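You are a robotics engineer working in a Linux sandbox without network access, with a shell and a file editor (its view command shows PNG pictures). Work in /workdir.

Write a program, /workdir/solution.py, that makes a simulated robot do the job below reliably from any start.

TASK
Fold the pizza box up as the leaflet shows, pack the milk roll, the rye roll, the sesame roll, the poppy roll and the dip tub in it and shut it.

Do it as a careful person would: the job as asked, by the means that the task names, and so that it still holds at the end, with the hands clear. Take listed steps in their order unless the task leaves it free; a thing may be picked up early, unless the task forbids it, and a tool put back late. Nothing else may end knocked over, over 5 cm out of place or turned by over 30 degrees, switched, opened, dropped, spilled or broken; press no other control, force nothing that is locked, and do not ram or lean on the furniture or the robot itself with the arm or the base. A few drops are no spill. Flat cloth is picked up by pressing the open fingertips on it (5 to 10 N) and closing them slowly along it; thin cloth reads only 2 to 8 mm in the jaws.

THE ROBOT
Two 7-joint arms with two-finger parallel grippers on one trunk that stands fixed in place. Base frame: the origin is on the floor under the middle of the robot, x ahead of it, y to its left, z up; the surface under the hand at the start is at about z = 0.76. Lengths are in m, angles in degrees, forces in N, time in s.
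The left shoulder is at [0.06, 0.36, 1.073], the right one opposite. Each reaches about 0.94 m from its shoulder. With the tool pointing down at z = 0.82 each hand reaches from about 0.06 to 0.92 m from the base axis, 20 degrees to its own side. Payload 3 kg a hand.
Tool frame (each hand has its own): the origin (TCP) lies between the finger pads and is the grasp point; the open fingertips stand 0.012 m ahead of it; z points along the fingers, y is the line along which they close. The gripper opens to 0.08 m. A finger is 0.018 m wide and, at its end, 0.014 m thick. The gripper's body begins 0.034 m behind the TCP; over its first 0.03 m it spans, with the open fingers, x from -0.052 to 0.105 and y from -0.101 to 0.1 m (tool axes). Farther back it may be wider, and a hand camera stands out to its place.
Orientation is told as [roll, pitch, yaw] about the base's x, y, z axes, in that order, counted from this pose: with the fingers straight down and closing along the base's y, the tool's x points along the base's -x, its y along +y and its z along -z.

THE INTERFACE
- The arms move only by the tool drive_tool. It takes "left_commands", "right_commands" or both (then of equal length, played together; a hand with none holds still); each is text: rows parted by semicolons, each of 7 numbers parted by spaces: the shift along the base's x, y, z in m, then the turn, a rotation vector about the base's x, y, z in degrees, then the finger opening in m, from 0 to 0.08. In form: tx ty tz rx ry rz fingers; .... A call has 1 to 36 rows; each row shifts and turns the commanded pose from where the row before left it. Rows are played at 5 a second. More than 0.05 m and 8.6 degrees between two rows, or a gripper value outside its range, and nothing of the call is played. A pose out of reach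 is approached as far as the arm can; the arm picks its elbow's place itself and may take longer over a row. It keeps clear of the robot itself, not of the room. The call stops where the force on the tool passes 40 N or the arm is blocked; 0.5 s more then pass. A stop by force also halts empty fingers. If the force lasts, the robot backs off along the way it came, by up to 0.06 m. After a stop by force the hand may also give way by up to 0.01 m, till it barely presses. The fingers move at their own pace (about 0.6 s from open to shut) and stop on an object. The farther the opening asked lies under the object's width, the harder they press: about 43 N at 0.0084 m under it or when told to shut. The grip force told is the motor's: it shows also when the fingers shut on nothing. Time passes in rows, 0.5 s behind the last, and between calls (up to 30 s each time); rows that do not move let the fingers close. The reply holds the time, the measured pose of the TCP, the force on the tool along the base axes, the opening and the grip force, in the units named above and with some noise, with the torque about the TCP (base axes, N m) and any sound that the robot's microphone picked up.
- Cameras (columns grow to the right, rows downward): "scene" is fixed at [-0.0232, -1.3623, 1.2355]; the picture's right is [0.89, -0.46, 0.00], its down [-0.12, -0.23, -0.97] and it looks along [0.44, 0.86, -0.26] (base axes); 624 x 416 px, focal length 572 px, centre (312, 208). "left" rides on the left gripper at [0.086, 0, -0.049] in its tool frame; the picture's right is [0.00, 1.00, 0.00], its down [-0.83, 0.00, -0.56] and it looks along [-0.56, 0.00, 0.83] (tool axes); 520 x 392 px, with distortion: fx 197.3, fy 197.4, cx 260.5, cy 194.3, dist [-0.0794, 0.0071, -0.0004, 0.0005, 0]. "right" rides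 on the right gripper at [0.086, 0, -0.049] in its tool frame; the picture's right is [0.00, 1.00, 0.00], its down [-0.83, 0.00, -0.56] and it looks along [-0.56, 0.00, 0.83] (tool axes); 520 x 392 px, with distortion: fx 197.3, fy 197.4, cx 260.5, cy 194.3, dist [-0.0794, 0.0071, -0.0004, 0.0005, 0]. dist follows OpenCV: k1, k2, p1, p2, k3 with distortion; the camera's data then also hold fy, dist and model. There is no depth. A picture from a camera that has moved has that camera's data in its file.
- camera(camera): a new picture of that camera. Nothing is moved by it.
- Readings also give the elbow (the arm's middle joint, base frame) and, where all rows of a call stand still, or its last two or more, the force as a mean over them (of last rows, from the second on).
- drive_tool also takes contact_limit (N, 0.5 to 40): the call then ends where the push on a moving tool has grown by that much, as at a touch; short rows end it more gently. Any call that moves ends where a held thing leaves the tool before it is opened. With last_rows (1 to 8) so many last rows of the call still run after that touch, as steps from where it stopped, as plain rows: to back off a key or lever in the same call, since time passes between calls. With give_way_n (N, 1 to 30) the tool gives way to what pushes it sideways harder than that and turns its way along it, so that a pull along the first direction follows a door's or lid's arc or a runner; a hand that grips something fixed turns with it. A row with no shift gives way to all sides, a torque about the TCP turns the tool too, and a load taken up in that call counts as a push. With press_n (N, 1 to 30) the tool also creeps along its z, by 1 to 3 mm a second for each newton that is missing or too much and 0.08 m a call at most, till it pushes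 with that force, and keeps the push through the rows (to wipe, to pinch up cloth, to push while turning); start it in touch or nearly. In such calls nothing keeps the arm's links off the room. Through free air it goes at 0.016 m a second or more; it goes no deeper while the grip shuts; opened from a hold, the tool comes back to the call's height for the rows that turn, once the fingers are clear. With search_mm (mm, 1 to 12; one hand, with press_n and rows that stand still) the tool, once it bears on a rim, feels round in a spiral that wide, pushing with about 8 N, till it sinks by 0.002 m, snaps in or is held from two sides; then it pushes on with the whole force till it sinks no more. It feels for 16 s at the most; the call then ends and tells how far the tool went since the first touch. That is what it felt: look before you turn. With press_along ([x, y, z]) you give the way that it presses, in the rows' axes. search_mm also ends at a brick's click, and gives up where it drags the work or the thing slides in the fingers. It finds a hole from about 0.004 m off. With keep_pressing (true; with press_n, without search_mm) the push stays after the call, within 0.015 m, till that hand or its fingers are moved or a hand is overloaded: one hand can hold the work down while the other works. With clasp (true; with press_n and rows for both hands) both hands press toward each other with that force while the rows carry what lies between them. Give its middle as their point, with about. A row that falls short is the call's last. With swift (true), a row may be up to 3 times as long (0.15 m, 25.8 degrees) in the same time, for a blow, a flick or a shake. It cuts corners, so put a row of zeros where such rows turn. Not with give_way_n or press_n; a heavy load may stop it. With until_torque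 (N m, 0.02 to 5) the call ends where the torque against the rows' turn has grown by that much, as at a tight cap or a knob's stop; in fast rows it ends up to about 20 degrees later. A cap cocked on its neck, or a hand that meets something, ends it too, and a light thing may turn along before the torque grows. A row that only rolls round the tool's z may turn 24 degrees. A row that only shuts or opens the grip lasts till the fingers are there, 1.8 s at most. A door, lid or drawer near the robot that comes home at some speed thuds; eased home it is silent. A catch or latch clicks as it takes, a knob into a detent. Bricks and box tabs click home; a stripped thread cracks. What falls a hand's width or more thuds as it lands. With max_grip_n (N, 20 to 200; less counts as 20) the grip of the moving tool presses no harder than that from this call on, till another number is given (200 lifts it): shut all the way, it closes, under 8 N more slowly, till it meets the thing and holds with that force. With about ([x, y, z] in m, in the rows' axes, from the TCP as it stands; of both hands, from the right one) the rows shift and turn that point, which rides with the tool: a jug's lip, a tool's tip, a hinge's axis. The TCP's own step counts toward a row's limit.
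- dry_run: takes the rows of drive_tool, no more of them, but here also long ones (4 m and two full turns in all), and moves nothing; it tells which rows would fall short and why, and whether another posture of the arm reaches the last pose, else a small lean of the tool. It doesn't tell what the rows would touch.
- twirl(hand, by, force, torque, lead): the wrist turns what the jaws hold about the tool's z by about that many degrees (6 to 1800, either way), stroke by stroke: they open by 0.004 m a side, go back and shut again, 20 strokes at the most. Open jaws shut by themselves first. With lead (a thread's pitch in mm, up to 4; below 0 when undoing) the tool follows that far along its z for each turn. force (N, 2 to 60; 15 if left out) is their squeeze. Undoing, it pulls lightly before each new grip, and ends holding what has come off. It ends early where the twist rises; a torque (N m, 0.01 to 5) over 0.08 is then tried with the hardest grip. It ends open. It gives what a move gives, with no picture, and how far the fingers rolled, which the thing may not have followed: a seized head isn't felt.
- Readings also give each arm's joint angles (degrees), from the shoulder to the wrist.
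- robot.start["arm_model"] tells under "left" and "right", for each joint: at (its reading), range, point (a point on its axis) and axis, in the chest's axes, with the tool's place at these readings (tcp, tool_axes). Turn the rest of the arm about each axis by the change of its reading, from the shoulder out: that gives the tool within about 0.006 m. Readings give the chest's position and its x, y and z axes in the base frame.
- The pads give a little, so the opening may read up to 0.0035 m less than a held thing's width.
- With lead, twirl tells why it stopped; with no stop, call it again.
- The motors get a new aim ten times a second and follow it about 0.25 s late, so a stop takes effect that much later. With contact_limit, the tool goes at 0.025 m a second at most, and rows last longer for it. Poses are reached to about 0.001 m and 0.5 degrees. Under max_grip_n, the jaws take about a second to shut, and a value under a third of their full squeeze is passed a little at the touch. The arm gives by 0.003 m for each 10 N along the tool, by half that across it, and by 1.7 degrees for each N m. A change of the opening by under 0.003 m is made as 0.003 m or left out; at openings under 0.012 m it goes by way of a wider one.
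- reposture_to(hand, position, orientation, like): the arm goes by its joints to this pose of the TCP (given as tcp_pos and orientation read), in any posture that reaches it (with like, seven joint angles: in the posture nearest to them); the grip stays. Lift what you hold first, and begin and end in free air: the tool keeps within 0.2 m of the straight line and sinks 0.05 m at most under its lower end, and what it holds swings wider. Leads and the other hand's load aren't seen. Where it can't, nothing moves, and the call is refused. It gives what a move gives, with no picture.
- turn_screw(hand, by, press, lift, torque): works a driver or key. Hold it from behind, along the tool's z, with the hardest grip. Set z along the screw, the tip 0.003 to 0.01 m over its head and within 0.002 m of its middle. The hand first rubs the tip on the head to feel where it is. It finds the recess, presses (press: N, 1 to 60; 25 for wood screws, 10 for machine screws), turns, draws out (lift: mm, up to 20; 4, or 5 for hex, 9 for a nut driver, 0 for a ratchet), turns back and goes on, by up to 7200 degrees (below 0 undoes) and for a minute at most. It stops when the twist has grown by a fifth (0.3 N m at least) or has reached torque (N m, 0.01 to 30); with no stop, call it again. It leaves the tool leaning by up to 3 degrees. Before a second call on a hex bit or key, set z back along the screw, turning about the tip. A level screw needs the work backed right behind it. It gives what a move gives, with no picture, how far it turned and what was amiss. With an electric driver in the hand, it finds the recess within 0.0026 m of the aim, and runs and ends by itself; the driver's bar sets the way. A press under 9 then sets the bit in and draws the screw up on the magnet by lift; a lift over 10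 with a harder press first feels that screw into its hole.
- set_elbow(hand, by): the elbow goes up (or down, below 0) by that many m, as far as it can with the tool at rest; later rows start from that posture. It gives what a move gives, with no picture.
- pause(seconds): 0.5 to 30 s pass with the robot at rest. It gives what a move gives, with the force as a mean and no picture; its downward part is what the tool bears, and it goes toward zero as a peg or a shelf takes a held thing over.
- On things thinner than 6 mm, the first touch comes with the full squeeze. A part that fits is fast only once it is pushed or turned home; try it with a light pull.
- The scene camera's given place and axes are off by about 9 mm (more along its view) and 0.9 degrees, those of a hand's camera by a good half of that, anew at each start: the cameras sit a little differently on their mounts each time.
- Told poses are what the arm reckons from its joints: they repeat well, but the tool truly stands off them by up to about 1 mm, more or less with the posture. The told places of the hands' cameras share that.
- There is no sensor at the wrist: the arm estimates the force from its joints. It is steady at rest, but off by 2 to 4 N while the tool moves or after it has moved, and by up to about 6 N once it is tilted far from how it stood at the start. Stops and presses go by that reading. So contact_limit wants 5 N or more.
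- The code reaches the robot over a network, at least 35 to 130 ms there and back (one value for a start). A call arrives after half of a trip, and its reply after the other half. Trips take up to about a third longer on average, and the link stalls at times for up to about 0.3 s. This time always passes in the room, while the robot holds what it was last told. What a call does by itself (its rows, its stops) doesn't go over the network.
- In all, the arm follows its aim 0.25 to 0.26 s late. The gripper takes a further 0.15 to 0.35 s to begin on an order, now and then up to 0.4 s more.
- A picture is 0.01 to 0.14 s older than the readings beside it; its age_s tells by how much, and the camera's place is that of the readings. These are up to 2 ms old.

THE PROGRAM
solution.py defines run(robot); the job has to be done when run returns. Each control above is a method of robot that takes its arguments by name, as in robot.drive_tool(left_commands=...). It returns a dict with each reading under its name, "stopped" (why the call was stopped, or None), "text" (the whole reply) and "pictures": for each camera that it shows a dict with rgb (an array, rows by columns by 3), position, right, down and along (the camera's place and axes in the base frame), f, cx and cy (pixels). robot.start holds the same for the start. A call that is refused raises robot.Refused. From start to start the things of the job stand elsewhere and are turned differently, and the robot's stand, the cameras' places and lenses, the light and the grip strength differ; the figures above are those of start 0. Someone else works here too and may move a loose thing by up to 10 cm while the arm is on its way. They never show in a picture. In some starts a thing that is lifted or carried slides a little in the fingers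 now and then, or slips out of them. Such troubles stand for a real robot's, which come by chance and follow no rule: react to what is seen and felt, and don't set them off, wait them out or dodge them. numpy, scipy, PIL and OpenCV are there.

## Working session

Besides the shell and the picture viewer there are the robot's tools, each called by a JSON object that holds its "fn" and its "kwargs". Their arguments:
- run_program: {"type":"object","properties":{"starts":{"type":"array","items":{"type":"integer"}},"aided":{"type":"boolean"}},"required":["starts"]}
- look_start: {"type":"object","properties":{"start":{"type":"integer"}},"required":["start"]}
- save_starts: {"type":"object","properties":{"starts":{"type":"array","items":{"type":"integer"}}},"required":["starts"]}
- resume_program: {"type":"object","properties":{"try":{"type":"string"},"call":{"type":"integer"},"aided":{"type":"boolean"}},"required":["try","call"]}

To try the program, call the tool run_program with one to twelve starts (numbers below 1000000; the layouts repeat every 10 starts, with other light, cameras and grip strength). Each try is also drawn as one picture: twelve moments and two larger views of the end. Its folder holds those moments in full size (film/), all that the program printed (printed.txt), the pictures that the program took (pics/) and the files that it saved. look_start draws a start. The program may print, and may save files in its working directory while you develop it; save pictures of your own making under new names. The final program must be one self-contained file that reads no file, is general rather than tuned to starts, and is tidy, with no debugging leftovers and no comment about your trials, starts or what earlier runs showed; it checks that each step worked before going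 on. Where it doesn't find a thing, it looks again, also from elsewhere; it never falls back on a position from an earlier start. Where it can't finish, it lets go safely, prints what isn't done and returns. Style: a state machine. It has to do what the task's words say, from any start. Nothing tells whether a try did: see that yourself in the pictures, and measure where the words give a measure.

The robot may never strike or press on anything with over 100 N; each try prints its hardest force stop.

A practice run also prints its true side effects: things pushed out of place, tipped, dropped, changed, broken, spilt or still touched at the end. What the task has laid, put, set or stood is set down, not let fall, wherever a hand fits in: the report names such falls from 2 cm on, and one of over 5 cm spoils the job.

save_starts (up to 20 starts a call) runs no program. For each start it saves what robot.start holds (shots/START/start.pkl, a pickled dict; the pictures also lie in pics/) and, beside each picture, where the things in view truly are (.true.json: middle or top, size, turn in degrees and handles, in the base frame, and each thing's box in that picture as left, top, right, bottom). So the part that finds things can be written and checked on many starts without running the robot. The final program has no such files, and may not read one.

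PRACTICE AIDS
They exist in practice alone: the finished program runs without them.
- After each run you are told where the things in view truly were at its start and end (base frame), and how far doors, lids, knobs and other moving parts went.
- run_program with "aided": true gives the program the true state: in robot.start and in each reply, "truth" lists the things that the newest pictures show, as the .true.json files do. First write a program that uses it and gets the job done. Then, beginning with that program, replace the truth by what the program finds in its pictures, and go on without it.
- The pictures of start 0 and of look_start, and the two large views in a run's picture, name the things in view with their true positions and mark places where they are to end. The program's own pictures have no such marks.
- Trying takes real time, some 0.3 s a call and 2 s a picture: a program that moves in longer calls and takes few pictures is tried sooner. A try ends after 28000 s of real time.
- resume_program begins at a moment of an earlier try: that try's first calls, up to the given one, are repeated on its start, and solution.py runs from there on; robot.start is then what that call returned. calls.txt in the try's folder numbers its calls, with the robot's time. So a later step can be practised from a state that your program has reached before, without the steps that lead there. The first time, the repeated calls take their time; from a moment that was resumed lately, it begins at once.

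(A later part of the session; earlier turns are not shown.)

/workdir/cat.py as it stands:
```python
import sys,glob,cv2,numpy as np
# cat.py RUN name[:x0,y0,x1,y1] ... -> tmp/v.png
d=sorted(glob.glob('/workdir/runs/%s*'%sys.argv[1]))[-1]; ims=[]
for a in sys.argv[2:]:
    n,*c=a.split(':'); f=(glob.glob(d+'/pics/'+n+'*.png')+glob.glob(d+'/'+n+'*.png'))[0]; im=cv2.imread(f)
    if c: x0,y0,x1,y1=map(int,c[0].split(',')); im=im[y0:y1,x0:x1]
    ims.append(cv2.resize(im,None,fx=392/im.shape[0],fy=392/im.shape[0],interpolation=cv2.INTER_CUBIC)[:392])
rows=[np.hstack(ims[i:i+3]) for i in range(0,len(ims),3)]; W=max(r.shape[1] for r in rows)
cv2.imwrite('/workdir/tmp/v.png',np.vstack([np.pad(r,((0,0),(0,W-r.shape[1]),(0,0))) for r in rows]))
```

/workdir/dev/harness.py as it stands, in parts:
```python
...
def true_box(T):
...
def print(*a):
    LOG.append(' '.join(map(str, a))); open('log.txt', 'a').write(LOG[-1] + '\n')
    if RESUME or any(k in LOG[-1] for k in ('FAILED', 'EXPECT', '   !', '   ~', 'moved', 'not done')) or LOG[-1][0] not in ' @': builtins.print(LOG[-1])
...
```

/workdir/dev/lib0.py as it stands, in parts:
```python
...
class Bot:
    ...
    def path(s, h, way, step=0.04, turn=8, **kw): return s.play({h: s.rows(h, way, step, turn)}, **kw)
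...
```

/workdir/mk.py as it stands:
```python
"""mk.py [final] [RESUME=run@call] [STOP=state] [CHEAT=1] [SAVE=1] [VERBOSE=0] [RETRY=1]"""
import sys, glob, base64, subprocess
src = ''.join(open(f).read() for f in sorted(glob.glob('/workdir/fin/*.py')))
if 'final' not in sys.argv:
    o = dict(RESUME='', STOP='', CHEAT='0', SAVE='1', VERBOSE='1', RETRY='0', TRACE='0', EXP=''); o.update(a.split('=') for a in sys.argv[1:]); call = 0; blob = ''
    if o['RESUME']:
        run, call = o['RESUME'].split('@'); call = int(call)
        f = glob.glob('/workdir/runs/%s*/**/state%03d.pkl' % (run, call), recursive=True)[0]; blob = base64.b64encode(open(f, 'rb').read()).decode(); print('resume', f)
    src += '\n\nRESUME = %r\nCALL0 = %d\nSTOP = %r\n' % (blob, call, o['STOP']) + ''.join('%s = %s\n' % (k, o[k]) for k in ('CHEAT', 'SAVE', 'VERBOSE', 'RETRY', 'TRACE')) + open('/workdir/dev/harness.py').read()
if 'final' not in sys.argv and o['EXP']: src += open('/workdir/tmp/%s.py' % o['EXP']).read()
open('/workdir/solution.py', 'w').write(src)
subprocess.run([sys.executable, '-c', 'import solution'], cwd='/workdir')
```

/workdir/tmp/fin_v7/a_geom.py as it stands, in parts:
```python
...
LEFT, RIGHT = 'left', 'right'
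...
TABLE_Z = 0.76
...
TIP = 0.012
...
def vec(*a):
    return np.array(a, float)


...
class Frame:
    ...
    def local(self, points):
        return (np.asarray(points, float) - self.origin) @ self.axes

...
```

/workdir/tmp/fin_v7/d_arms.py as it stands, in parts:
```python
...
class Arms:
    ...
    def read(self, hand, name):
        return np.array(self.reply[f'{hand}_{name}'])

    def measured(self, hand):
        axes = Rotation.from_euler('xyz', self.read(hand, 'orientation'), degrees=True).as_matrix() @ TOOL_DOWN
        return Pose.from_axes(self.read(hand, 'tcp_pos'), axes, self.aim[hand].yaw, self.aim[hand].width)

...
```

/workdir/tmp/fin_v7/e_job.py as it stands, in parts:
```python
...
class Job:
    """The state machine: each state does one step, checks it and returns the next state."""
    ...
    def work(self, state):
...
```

View /workdir/tmp/v.png

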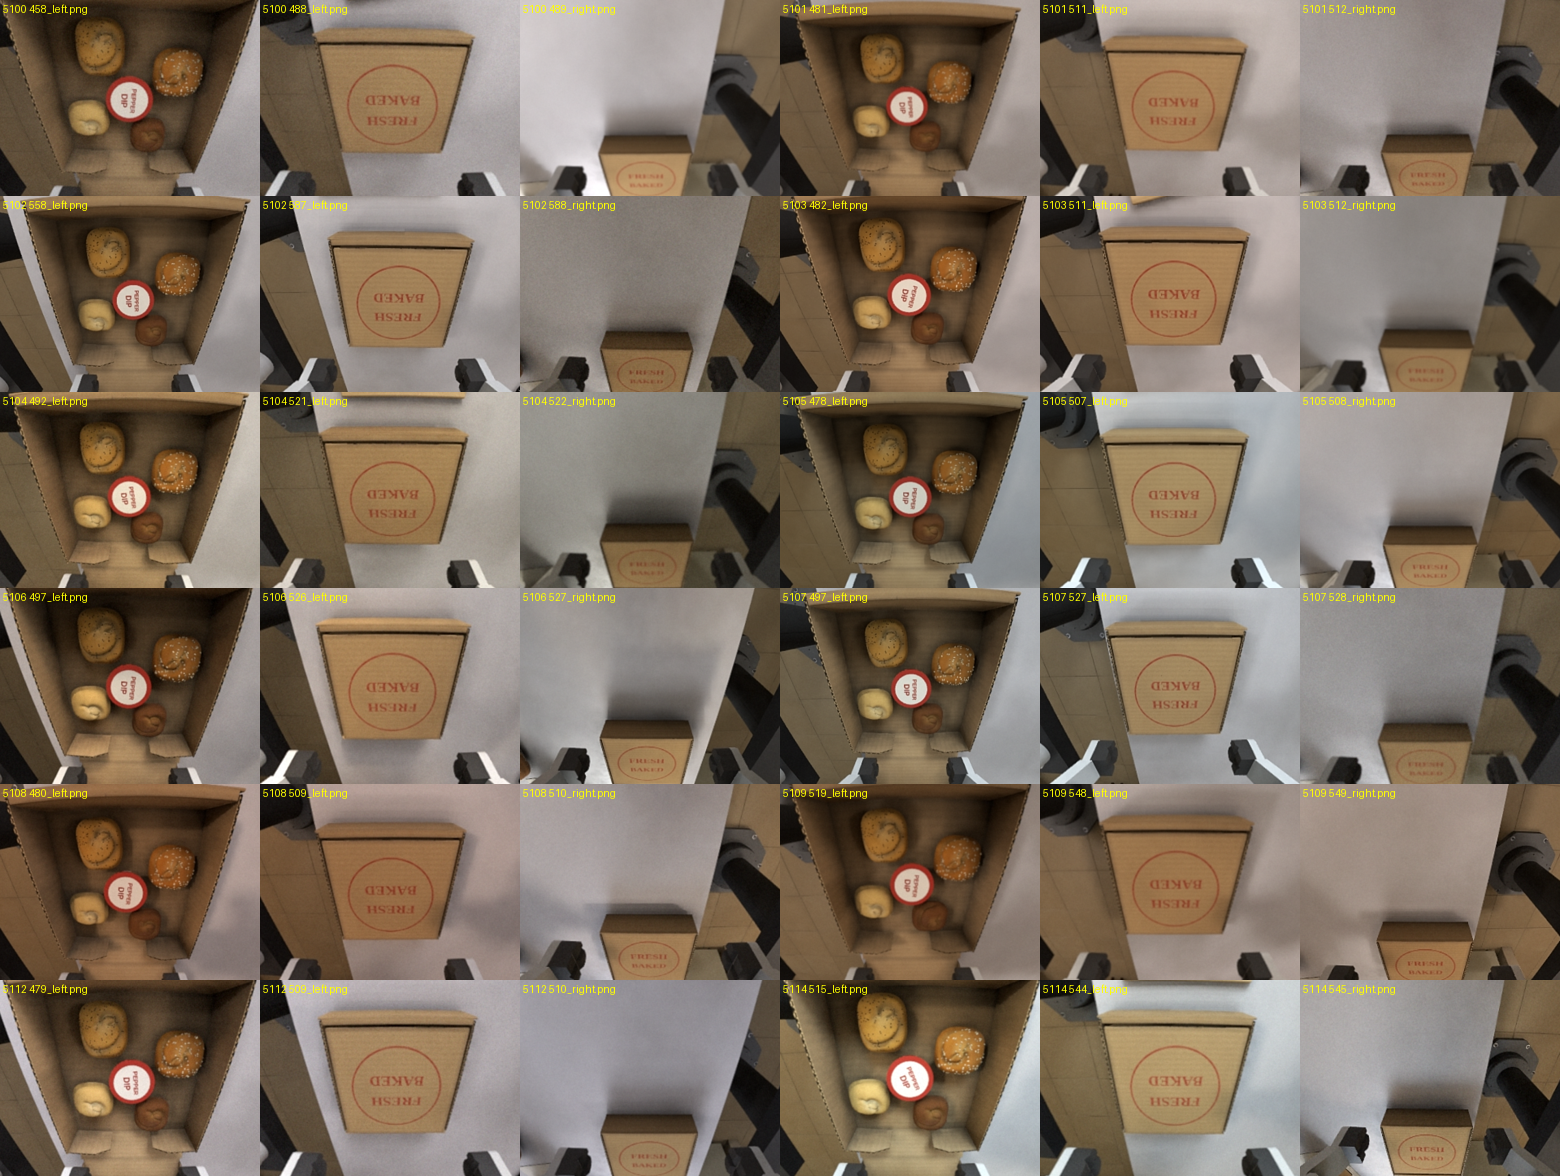

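```bash
cd /workdir && python cat.py 143_start5102 028 036 044 052 060 068 076 084 098 && cp tmp/v.png tmp/v1.png && python - <<'E'
from PIL import Image
names=[('5102',('531','534','536','539')),('5109',('447','465','472','475')),('5114',('473','484','490','493'))]
s=Image.new('RGB',(390*4,294*3))
for r,(st,ns) in enumerate(names):
    for c,n in enumerate(ns): s.paste(Image.open(f'/workdir/runs/143_start{st}/pics/{n}_left.png').resize((390,294)),(390*c,294*r))
s.save('/workdir/tmp/v.png')
E
```

```text
(no output)
```

View /workdir/tmp/v1.png

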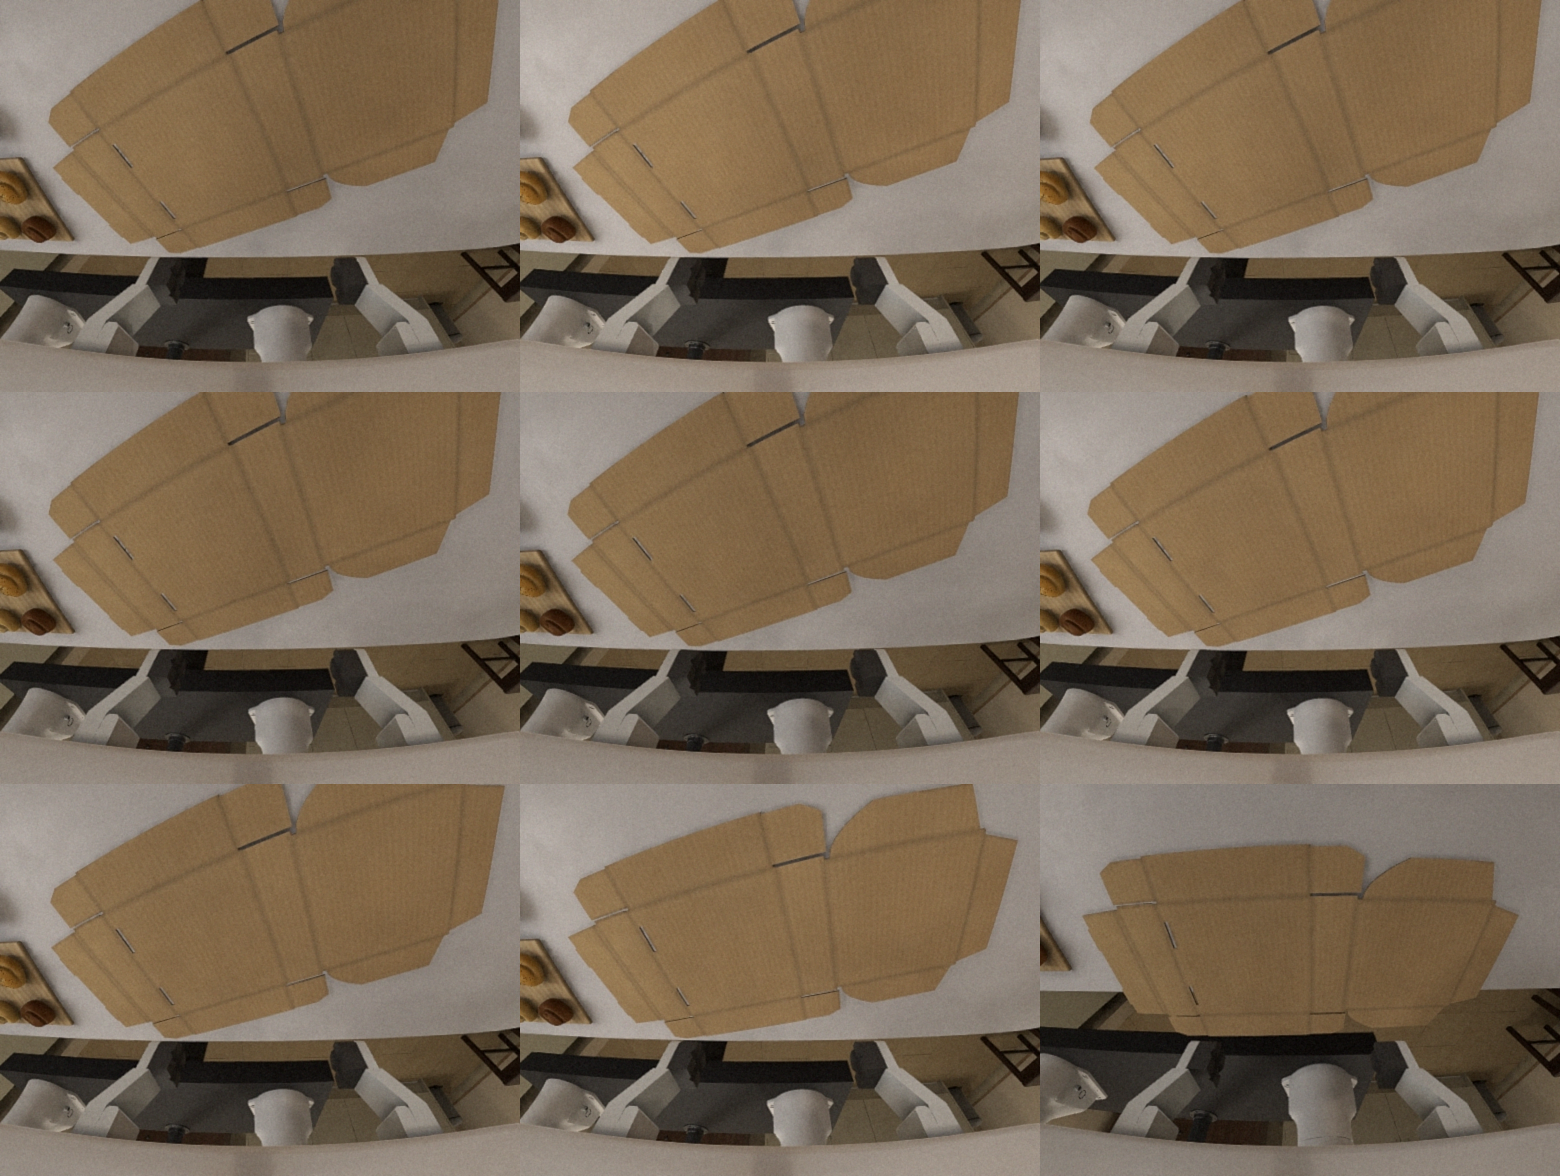

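View /workdir/tmp/v.png

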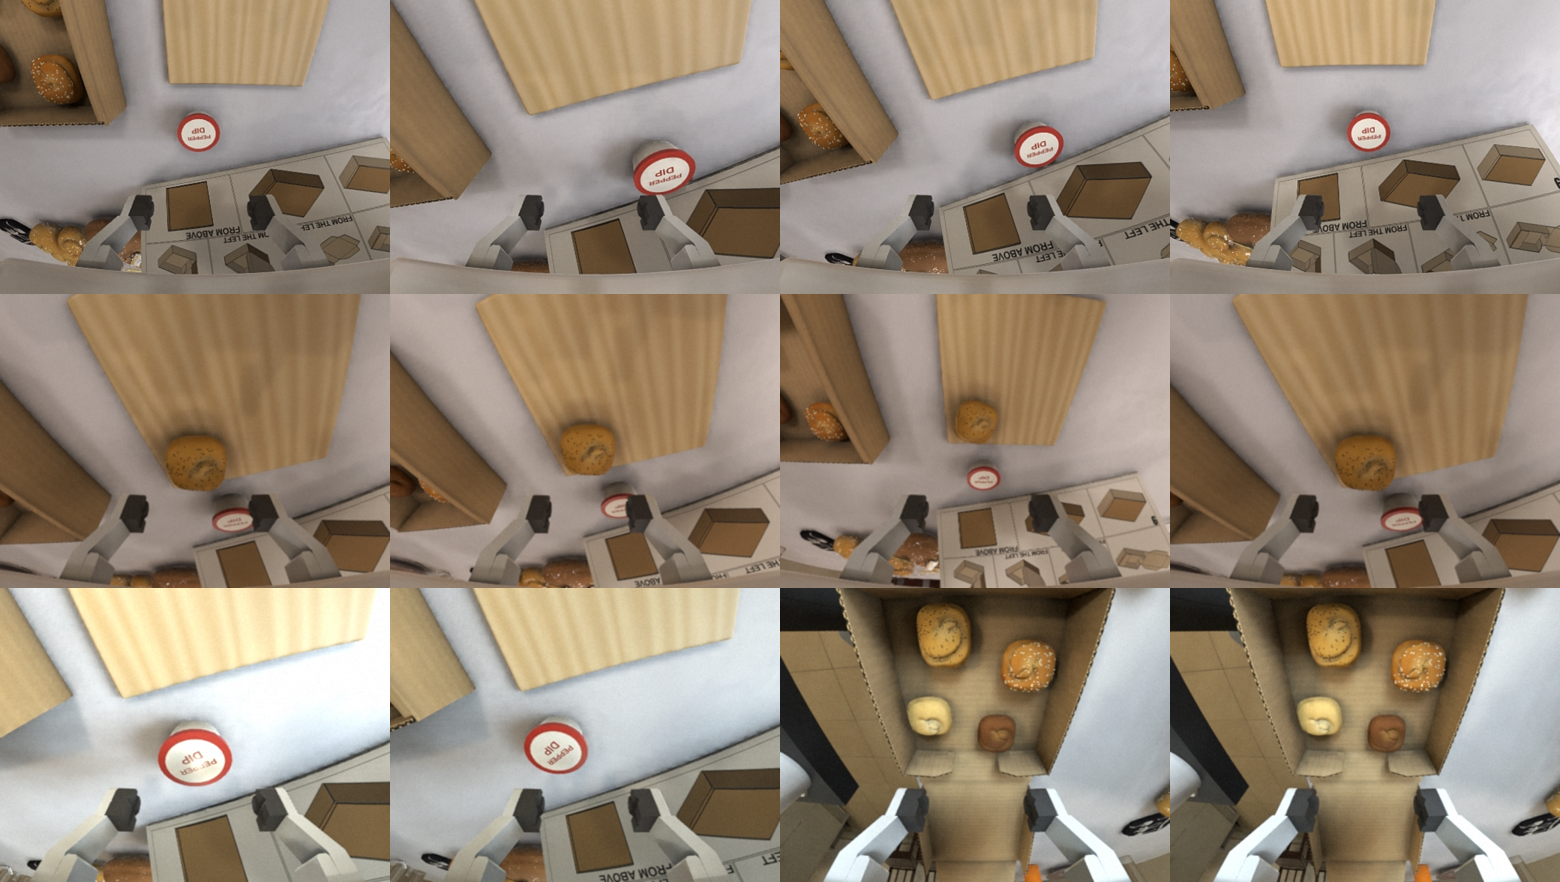

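```bash
cd /workdir; cat > tmp/x67.py <<'E'


def exp(job):
    """Traces the pushes on the blank."""
    arms, play = job.arms, job.arms.play
    def traced(hands, path):
        if job.state != 'place_blank' or path[-1][RIGHT].p[2] > 0.79 and path[0][RIGHT].p[2] > 0.79: return play(hands, path)
        done = 0
        for i in range(0, len(path), 4):
            done += play(hands, path[i:i + 4] + [path[i:i + 4][-1]] * 2) - 2
            m, a = arms.measured(RIGHT), arms.aim[RIGHT]; job.robot.camera(camera='scene'); job.robot.camera(camera=RIGHT); F = true_box(job.robot.T)[0]
            low = lambda p: min((p.p + p.axes @ vec(x, y, TIP))[2] for x in (-.009, .009) for y in (-.014, .014)) - TABLE_Z
            print('   ~', job.robot.n, 'low aim %.1f meas %.1f' % (1000 * low(a), 1000 * low(m)), np.round(1000 * (m.p - a.p), 1), 'F', np.round(arms.read(RIGHT, 'contact_force'), 1), F and '%.1f' % F.angle, F and np.round(1000 * F.local(a.p + TIP * a.axes[:, 2])[:2]))
        return done
    arms.play = traced
    count, real = [0], Job.place_blank
    def once(self):
        count[0] += 1
        return real(self) if count[0] < 2 else None
    Job.place_blank = once
    job.work(job.survey)
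E
python mk.py EXP=x67 SAVE=0 VERBOSE=0
```

```text
(no output)
```

{"fn": "run_program", "kwargs": {"starts": [5102,5112], "aided": true}}

```text
start 5102: the program ran to its end; ended at 39 s after 23 calls; force stops 0; side effects: none; picture: runs/144_start5102/film.png
truly, at the start (base frame, m): pizza box middle [0.549, -0.22, 0.761], turned -157.0 degrees; milk roll middle [0.437, 0.172, 0.782], turned -90.0 degrees; pizza box inside top [0.55, -0.221, 0.763], turned -157.0 degrees; rye roll middle [0.437, 0.088, 0.781], turned -65.0 degrees; sesame roll middle [0.523, 0.172, 0.781], turned -40.0 degrees; poppy roll middle [0.523, 0.088, 0.781], turned -15.0 degrees; dip tub middle [0.62, 0.086, 0.773], turned -82.0 degrees; pizza box left back ear middle [0.706, -0.286, 0.761], turned to 0.0 degrees (shut 90.0, open 0.0); pizza box left side middle [0.658, -0.173, 0.761], turned to 0.0 degrees (shut 90.0, open 0.0); pizza box back wall middle [0.598, -0.333, 0.761], turned to -0.0 degrees (shut 90.0, open 0.0); pizza box left lid wing middle [0.745, -0.402, 0.761], turned to 0.0 degrees (shut 90.0, open 0.0); pizza box lid middle [0.644, -0.442, 0.761], turned to 0.0 degrees (shut 90.0, open 0.0); pizza box right back ear middle [0.489, -0.379, 0.761], turned to 0.0 degrees (shut 90.0, open 0.0); pizza box right side middle [0.441, -0.266, 0.761], turned to 0.0 degrees (shut 90.0, open 0.0); pizza box left front ear middle [0.609, -0.061, 0.761], turned to -0.0 degrees (shut 90.0, open 0.0); pizza box leaflet middle [0.78, 0.21, 0.893], turned -75.0 degrees
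truly, at the end (base frame, m): pizza box middle [0.549, -0.22, 0.761], turned -157.0 degrees; milk roll middle [0.437, 0.172, 0.782], turned -90.0 degrees; pizza box inside top [0.55, -0.221, 0.763], turned -157.0 degrees; rye roll middle [0.437, 0.088, 0.781], turned -65.0 degrees; sesame roll middle [0.523, 0.172, 0.781], turned -40.0 degrees; poppy roll middle [0.523, 0.088, 0.781], turned -15.0 degrees; dip tub middle [0.62, 0.086, 0.773], turned -82.0 degrees; pizza box back wall middle [0.598, -0.333, 0.761], turned to -0.0 degrees (shut 90.0, open 0.0); pizza box right back ear middle [0.489, -0.379, 0.761], turned to 0.0 degrees (shut 90.0, open 0.0); pizza box right side middle [0.441, -0.266, 0.761], turned to 0.0 degrees (shut 90.0, open 0.0); pizza box left back ear middle [0.706, -0.286, 0.761], turned to 0.0 degrees (shut 90.0, open 0.0); pizza box left side middle [0.658, -0.173, 0.761], turned to 0.0 degrees (shut 90.0, open 0.0); pizza box lid middle [0.644, -0.442, 0.761], turned to 0.0 degrees (shut 90.0, open 0.0); pizza box right lid wing middle [0.547, -0.487, 0.761], turned to 0.0 degrees (shut 90.0, open 0.0); pizza box left lid wing middle [0.745, -0.402, 0.761], turned to 0.0 degrees (shut 90.0, open 0.0); pizza box front wall middle [0.501, -0.107, 0.761], turned to -0.0 degrees (shut 90.0, open 0.0)
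truly, parts that move: pizza box left back ear turns from 90 (shut) to 0 (open) degrees: 0 at the start, 0 to 0 on the way, 0 at the end; pizza box left side turns from 90 (shut) to 0 (open) degrees: 0 at the start, 0 to 0 on the way, 0 at the end; pizza box back wall turns from 90 (shut) to 0 (open) degrees: -0 at the start, -0 to -0 on the way, -0 at the end; pizza box left lid wing turns from 90 (shut) to 0 (open) degrees: 0 at the start, 0 to 0 on the way, 0 at the end; pizza box lid turns from 90 (shut) to 0 (open) degrees: 0 at the start, 0 to 0 on the way, 0 at the end; pizza box right back ear turns from 90 (shut) to 0 (open) degrees: 0 at the start, 0 to 0 on the way, 0 at the end; pizza box right side turns from 90 (shut) to 0 (open) degrees: 0 at the start, 0 to 0 on the way, 0 at the end; pizza box left front ear turns from 90 (shut) to 0 (open) degrees: -0 at the start, -0 to -0 on the way, -0 at the end

start 5112: the program ran to its end; ended at 39 s after 23 calls; force stops 0; side effects: none; picture: runs/144_start5112/film.png
truly, at the start (base frame, m): pizza box middle [0.549, -0.22, 0.761], turned -157.0 degrees; milk roll middle [0.437, 0.172, 0.782], turned -90.0 degrees; pizza box inside top [0.55, -0.221, 0.763], turned -157.0 degrees; rye roll middle [0.437, 0.088, 0.781], turned -65.0 degrees; sesame roll middle [0.523, 0.172, 0.781], turned -40.0 degrees; poppy roll middle [0.523, 0.088, 0.781], turned -15.0 degrees; dip tub middle [0.62, 0.086, 0.773], turned -82.0 degrees; pizza box left side middle [0.658, -0.173, 0.761], turned to 0.0 degrees (shut 90.0, open 0.0); pizza box left back ear middle [0.706, -0.286, 0.761], turned to 0.0 degrees (shut 90.0, open 0.0); pizza box back wall middle [0.598, -0.333, 0.761], turned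 to -0.0 degrees (shut 90.0, open 0.0); pizza box left front ear middle [0.609, -0.061, 0.761], turned to -0.0 degrees (shut 90.0, open 0.0); pizza box front wall middle [0.501, -0.107, 0.761], turned to -0.0 degrees (shut 90.0, open 0.0); bread board middle [0.48, 0.13, 0.764], turned -90.0 degrees; pizza box wall top middle [0.489, -0.079, 0.761], turned to -0.0 degrees (shut 90.0, open 0.0); pizza box right side middle [0.441, -0.266, 0.761], turned to 0.0 degrees (shut 90.0, open 0.0); pizza box right back ear middle [0.489, -0.379, 0.761], turned to 0.0 degrees (shut 90.0, open 0.0)
truly, at the end (base frame, m): pizza box middle [0.505, -0.222, 0.762], turned -177.0 degrees; milk roll middle [0.437, 0.172, 0.782], turned -90.0 degrees; pizza box inside top [0.505, -0.224, 0.763], turned -177.0 degrees; rye roll middle [0.437, 0.088, 0.781], turned -65.0 degrees; sesame roll middle [0.523, 0.172, 0.781], turned -40.0 degrees; poppy roll middle [0.523, 0.088, 0.781], turned -15.0 degrees; dip tub middle [0.62, 0.086, 0.773], turned -82.0 degrees; pizza box left back ear middle [0.63, -0.337, 0.762], turned to 0.0 degrees (shut 90.0, open 0.0); pizza box back wall middle [0.512, -0.345, 0.762], turned to 0.0 degrees (shut 90.0, open 0.0); pizza box left side middle [0.623, -0.215, 0.762], turned to 0.0 degrees (shut 90.0, open 0.0); pizza box left lid wing middle [0.627, -0.46, 0.762], turned to -0.1 degrees (shut 90.0, open 0.0); pizza box lid middle [0.519, -0.463, 0.762], turned to -0.0 degrees (shut 90.0, open 0.0); pizza box right back ear middle [0.394, -0.351, 0.762], turned to 0.0 degrees (shut 90.0, open 0.0); pizza box right side middle [0.387, -0.229, 0.761], turned to 0.0 degrees (shut 90.0, open 0.0); pizza box left front ear middle [0.615, -0.093, 0.762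], turned to 0.0 degrees (shut 90.0, open 0.0); pizza box front wall middle [0.497, -0.099, 0.762], turned to 0.0 degrees (shut 90.0, open 0.0)
truly, parts that move: pizza box left side turns from 90 (shut) to 0 (open) degrees: 0 at the start, 0 to 0 on the way, 0 at the end; pizza box left back ear turns from 90 (shut) to 0 (open) degrees: 0 at the start, 0 to 0 on the way, 0 at the end; pizza box back wall turns from 90 (shut) to 0 (open) degrees: -0 at the start, -0 to -0 on the way, 0 at the end; pizza box left front ear turns from 90 (shut) to 0 (open) degrees: -0 at the start, -0 to -0 on the way, 0 at the end; pizza box front wall turns from 90 (shut) to 0 (open) degrees: -0 at the start, -0 to -0 on the way, 0 at the end; pizza box wall top turns from 90 (shut) to 0 (open) degrees: -0 at the start, -0 to -0 on the way, -0 at the end; pizza box right side turns from 90 (shut) to 0 (open) degrees: 0 at the start, 0 to 0 on the way, 0 at the end; pizza box right back ear turns from 90 (shut) to 0 (open) degrees: 0 at the start, 0 to 0 on the way, 0 at the end
```

```bash
cd /workdir && sed -i "s/job.state != 'place_blank'/job.state != 'once'/" tmp/x67.py && python mk.py EXP=x67 SAVE=0 VERBOSE=0
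```

```text
(no output)
```

{"fn": "run_program", "kwargs": {"starts": [5102], "aided": true}}

```text
start 5102: the program ran to its end; ended at 52 s after 59 calls; force stops 0; side effects: none; picture: runs/145_start5102/film.png
truly, at the start (base frame, m): pizza box middle [0.549, -0.22, 0.761], turned -157.0 degrees; milk roll middle [0.437, 0.172, 0.782], turned -90.0 degrees; pizza box inside top [0.55, -0.221, 0.763], turned -157.0 degrees; rye roll middle [0.437, 0.088, 0.781], turned -65.0 degrees; sesame roll middle [0.523, 0.172, 0.781], turned -40.0 degrees; poppy roll middle [0.523, 0.088, 0.781], turned -15.0 degrees; dip tub middle [0.62, 0.086, 0.773], turned -82.0 degrees; pizza box left back ear middle [0.706, -0.286, 0.761], turned to 0.0 degrees (shut 90.0, open 0.0); pizza box left side middle [0.658, -0.173, 0.761], turned to 0.0 degrees (shut 90.0, open 0.0); pizza box back wall middle [0.598, -0.333, 0.761], turned to -0.0 degrees (shut 90.0, open 0.0); pizza box left lid wing middle [0.745, -0.402, 0.761], turned to 0.0 degrees (shut 90.0, open 0.0); pizza box lid middle [0.644, -0.442, 0.761], turned to 0.0 degrees (shut 90.0, open 0.0); pizza box right back ear middle [0.489, -0.379, 0.761], turned to 0.0 degrees (shut 90.0, open 0.0); pizza box right side middle [0.441, -0.266, 0.761], turned to 0.0 degrees (shut 90.0, open 0.0); pizza box left front ear middle [0.609, -0.061, 0.761], turned to -0.0 degrees (shut 90.0, open 0.0); pizza box leaflet middle [0.78, 0.21, 0.893], turned -75.0 degrees
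truly, at the end (base frame, m): pizza box middle [0.549, -0.22, 0.761], turned -157.0 degrees; milk roll middle [0.437, 0.172, 0.782], turned -90.0 degrees; pizza box inside top [0.55, -0.221, 0.763], turned -157.0 degrees; rye roll middle [0.437, 0.088, 0.781], turned -65.0 degrees; sesame roll middle [0.523, 0.172, 0.781], turned -40.0 degrees; poppy roll middle [0.523, 0.088, 0.781], turned -15.0 degrees; dip tub middle [0.62, 0.086, 0.773], turned -82.0 degrees; pizza box back wall middle [0.598, -0.333, 0.761], turned to -0.0 degrees (shut 90.0, open 0.0); pizza box right back ear middle [0.489, -0.379, 0.761], turned to 0.0 degrees (shut 90.0, open 0.0); pizza box right side middle [0.441, -0.266, 0.761], turned to 0.0 degrees (shut 90.0, open 0.0); pizza box left back ear middle [0.706, -0.286, 0.761], turned to 0.0 degrees (shut 90.0, open 0.0); pizza box left side middle [0.658, -0.173, 0.761], turned to 0.0 degrees (shut 90.0, open 0.0); pizza box lid middle [0.644, -0.442, 0.761], turned to 0.0 degrees (shut 90.0, open 0.0); pizza box right lid wing middle [0.547, -0.487, 0.761], turned to 0.0 degrees (shut 90.0, open 0.0); pizza box left lid wing middle [0.745, -0.402, 0.761], turned to 0.0 degrees (shut 90.0, open 0.0); pizza box front wall middle [0.501, -0.107, 0.761], turned to -0.0 degrees (shut 90.0, open 0.0)
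truly, parts that move: pizza box left back ear turns from 90 (shut) to 0 (open) degrees: 0 at the start, 0 to 0 on the way, 0 at the end; pizza box left side turns from 90 (shut) to 0 (open) degrees: 0 at the start, 0 to 0 on the way, 0 at the end; pizza box back wall turns from 90 (shut) to 0 (open) degrees: -0 at the start, -0 to -0 on the way, -0 at the end; pizza box left lid wing turns from 90 (shut) to 0 (open) degrees: 0 at the start, 0 to 0 on the way, 0 at the end; pizza box lid turns from 90 (shut) to 0 (open) degrees: 0 at the start, 0 to 0 on the way, 0 at the end; pizza box right back ear turns from 90 (shut) to 0 (open) degrees: 0 at the start, 0 to 0 on the way, 0 at the end; pizza box right side turns from 90 (shut) to 0 (open) degrees: 0 at the start, 0 to 0 on the way, 0 at the end; pizza box left front ear turns from 90 (shut) to 0 (open) degrees: -0 at the start, -0 to -0 on the way, -0 at the end
   ~ 20 low aim 154.4 meas 154.4 [-0.7  1.   0.1] F [ 1.4  0.5 -1.2] 23.1 [ 37. -61.]
   ~ 23 low aim 120.6 meas 120.0 [-0.5  0.3 -0.5] F [-0.6 -1.9 -0.1] 23.1 [ 118. -189.]
   ~ 26 low aim 103.9 meas 104.0 [ 0.1 -0.1  0.1] F [-0.9 -1.2  0.4] 23.1 [ 158. -253.]
   ~ 29 low aim 12.0 meas 11.8 [-0.   0.5 -0.1] F [ 0.9 -0.8  0.4] 23.1 [ 158. -253.]
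   ~ 32 low aim 1.0 meas 1.3 [-0.2  0.8  0.4] F [-0.8 -0.2  0.8] 23.1 [ 158. -253.]
   ~ 35 low aim 1.0 meas 0.9 [-0.1  0.1  0. ] F [ 0.1  1.2 -1.5] 23.1 [ 136. -257.]
   ~ 38 low aim 1.0 meas 1.4 [0.5 0.2 0.4] F [ 2.1 -1.  -0.2] 23.1 [ 117. -265.]
   ~ 41 low aim 1.0 meas 0.6 [ 0.5  0.8 -0.4] F [ 0.7 -0.8  0. ] 23.1 [  97. -271.]
   ~ 44 low aim 1.0 meas 0.9 [ 0.5  0.1 -0.1] F [1.3 1.1 0.3] 23.1 [  76. -276.]
   ~ 47 low aim 1.0 meas 1.3 [0.7 0.2 0.3] F [ 1.7  0.2 -1.4] 23.1 [  56. -280.]
   ~ 50 low aim 1.0 meas 1.0 [0.4 0.7 0. ] F [ 0.2 -1.2  0.4] 23.1 [  35. -282.]
   ~ 53 low aim 1.0 meas 0.9 [0.4 0.7 0. ] F [ 2.  -1.9  0.6] 23.1 [  14. -284.]
   ~ 56 low aim 5.0 meas 4.4 [ 0.1  0.4 -0.5] F [-0.4 -0.5 -1.4] 23.1 [  11. -287.]
```

```bash
cd /workdir && ls fin tmp | head -150 && cat tmp/x67.py
```

```text
fin:
a_geom.py
b_box.py
c_see.py
d_arms.py
e_job.py
f_lid.py
g_pack.py
h_shut.py

tmp:
a.png
a.txt
b.png
b.txt
c.png
c_keep.py
d1.txt
d2.txt
e.py
e1.py
e2.py
ear1.py
ear2.py
ear3.py
ears.pkl
ed.py
edge.py
edge2.py
fin_0430
fin_before_place
fin_v2
fin_v3
fin_v5
fin_v6
fin_v7
ft.py
g0.py
g1.py
g2.py
g3.py
g4.py
g5.py
g6.py
gv.py
k0.py
k1.py
leaf.png
light.py
newgoods.py
o.txt
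ped.png
ped2.png
s21.py
s22.py
s23.py
s24.py
s25.py
solution_v1.py
solution_v2.py
solution_v5.py
solution_v6.py
solution_v7.py
sw.py
t1.py
t2.py
t3.py
t4.py
t5.py
v.png
v1.png
v1.py
v10.py
v11.py
v2.py
v3.py
v4.py
v5.py
v6.py
v8.py
v9.py
vt.py
x1.py
x10.py
x11.py
x12.py
x13.py
x14.py
x15.py
x2.py
x20.py
x21.py
x22.py
x23.py
x3.py
x30.py
x5.py
x6.py
x60.py
x61.py
x62.py
x63.py
x64.py
x65.py
x66.py
x67.py
x7.py


def exp(job):
    """Traces the pushes on the blank."""
    arms, play = job.arms, job.arms.play
    def traced(hands, path):
        if job.state != 'once' or path[-1][RIGHT].p[2] > 0.79 and path[0][RIGHT].p[2] > 0.79: return play(hands, path)
        done = 0
        for i in range(0, len(path), 4):
            done += play(hands, path[i:i + 4] + [path[i:i + 4][-1]] * 2) - 2
            m, a = arms.measured(RIGHT), arms.aim[RIGHT]; job.robot.camera(camera='scene'); job.robot.camera(camera=RIGHT); F = true_box(job.robot.T)[0]
            low = lambda p: min((p.p + p.axes @ vec(x, y, TIP))[2] for x in (-.009, .009) for y in (-.014, .014)) - TABLE_Z
            print('   ~', job.robot.n, 'low aim %.1f meas %.1f' % (1000 * low(a), 1000 * low(m)), np.round(1000 * (m.p - a.p), 1), 'F', np.round(arms.read(RIGHT, 'contact_force'), 1), F and '%.1f' % F.angle, F and np.round(1000 * F.local(a.p + TIP * a.axes[:, 2])[:2]))
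        return done
    arms.play = traced
    count, real = [0], Job.place_blank
    def once(self):
        count[0] += 1
        return real(self) if count[0] < 2 else None
    Job.place_blank = once
    job.work(job.survey)
```

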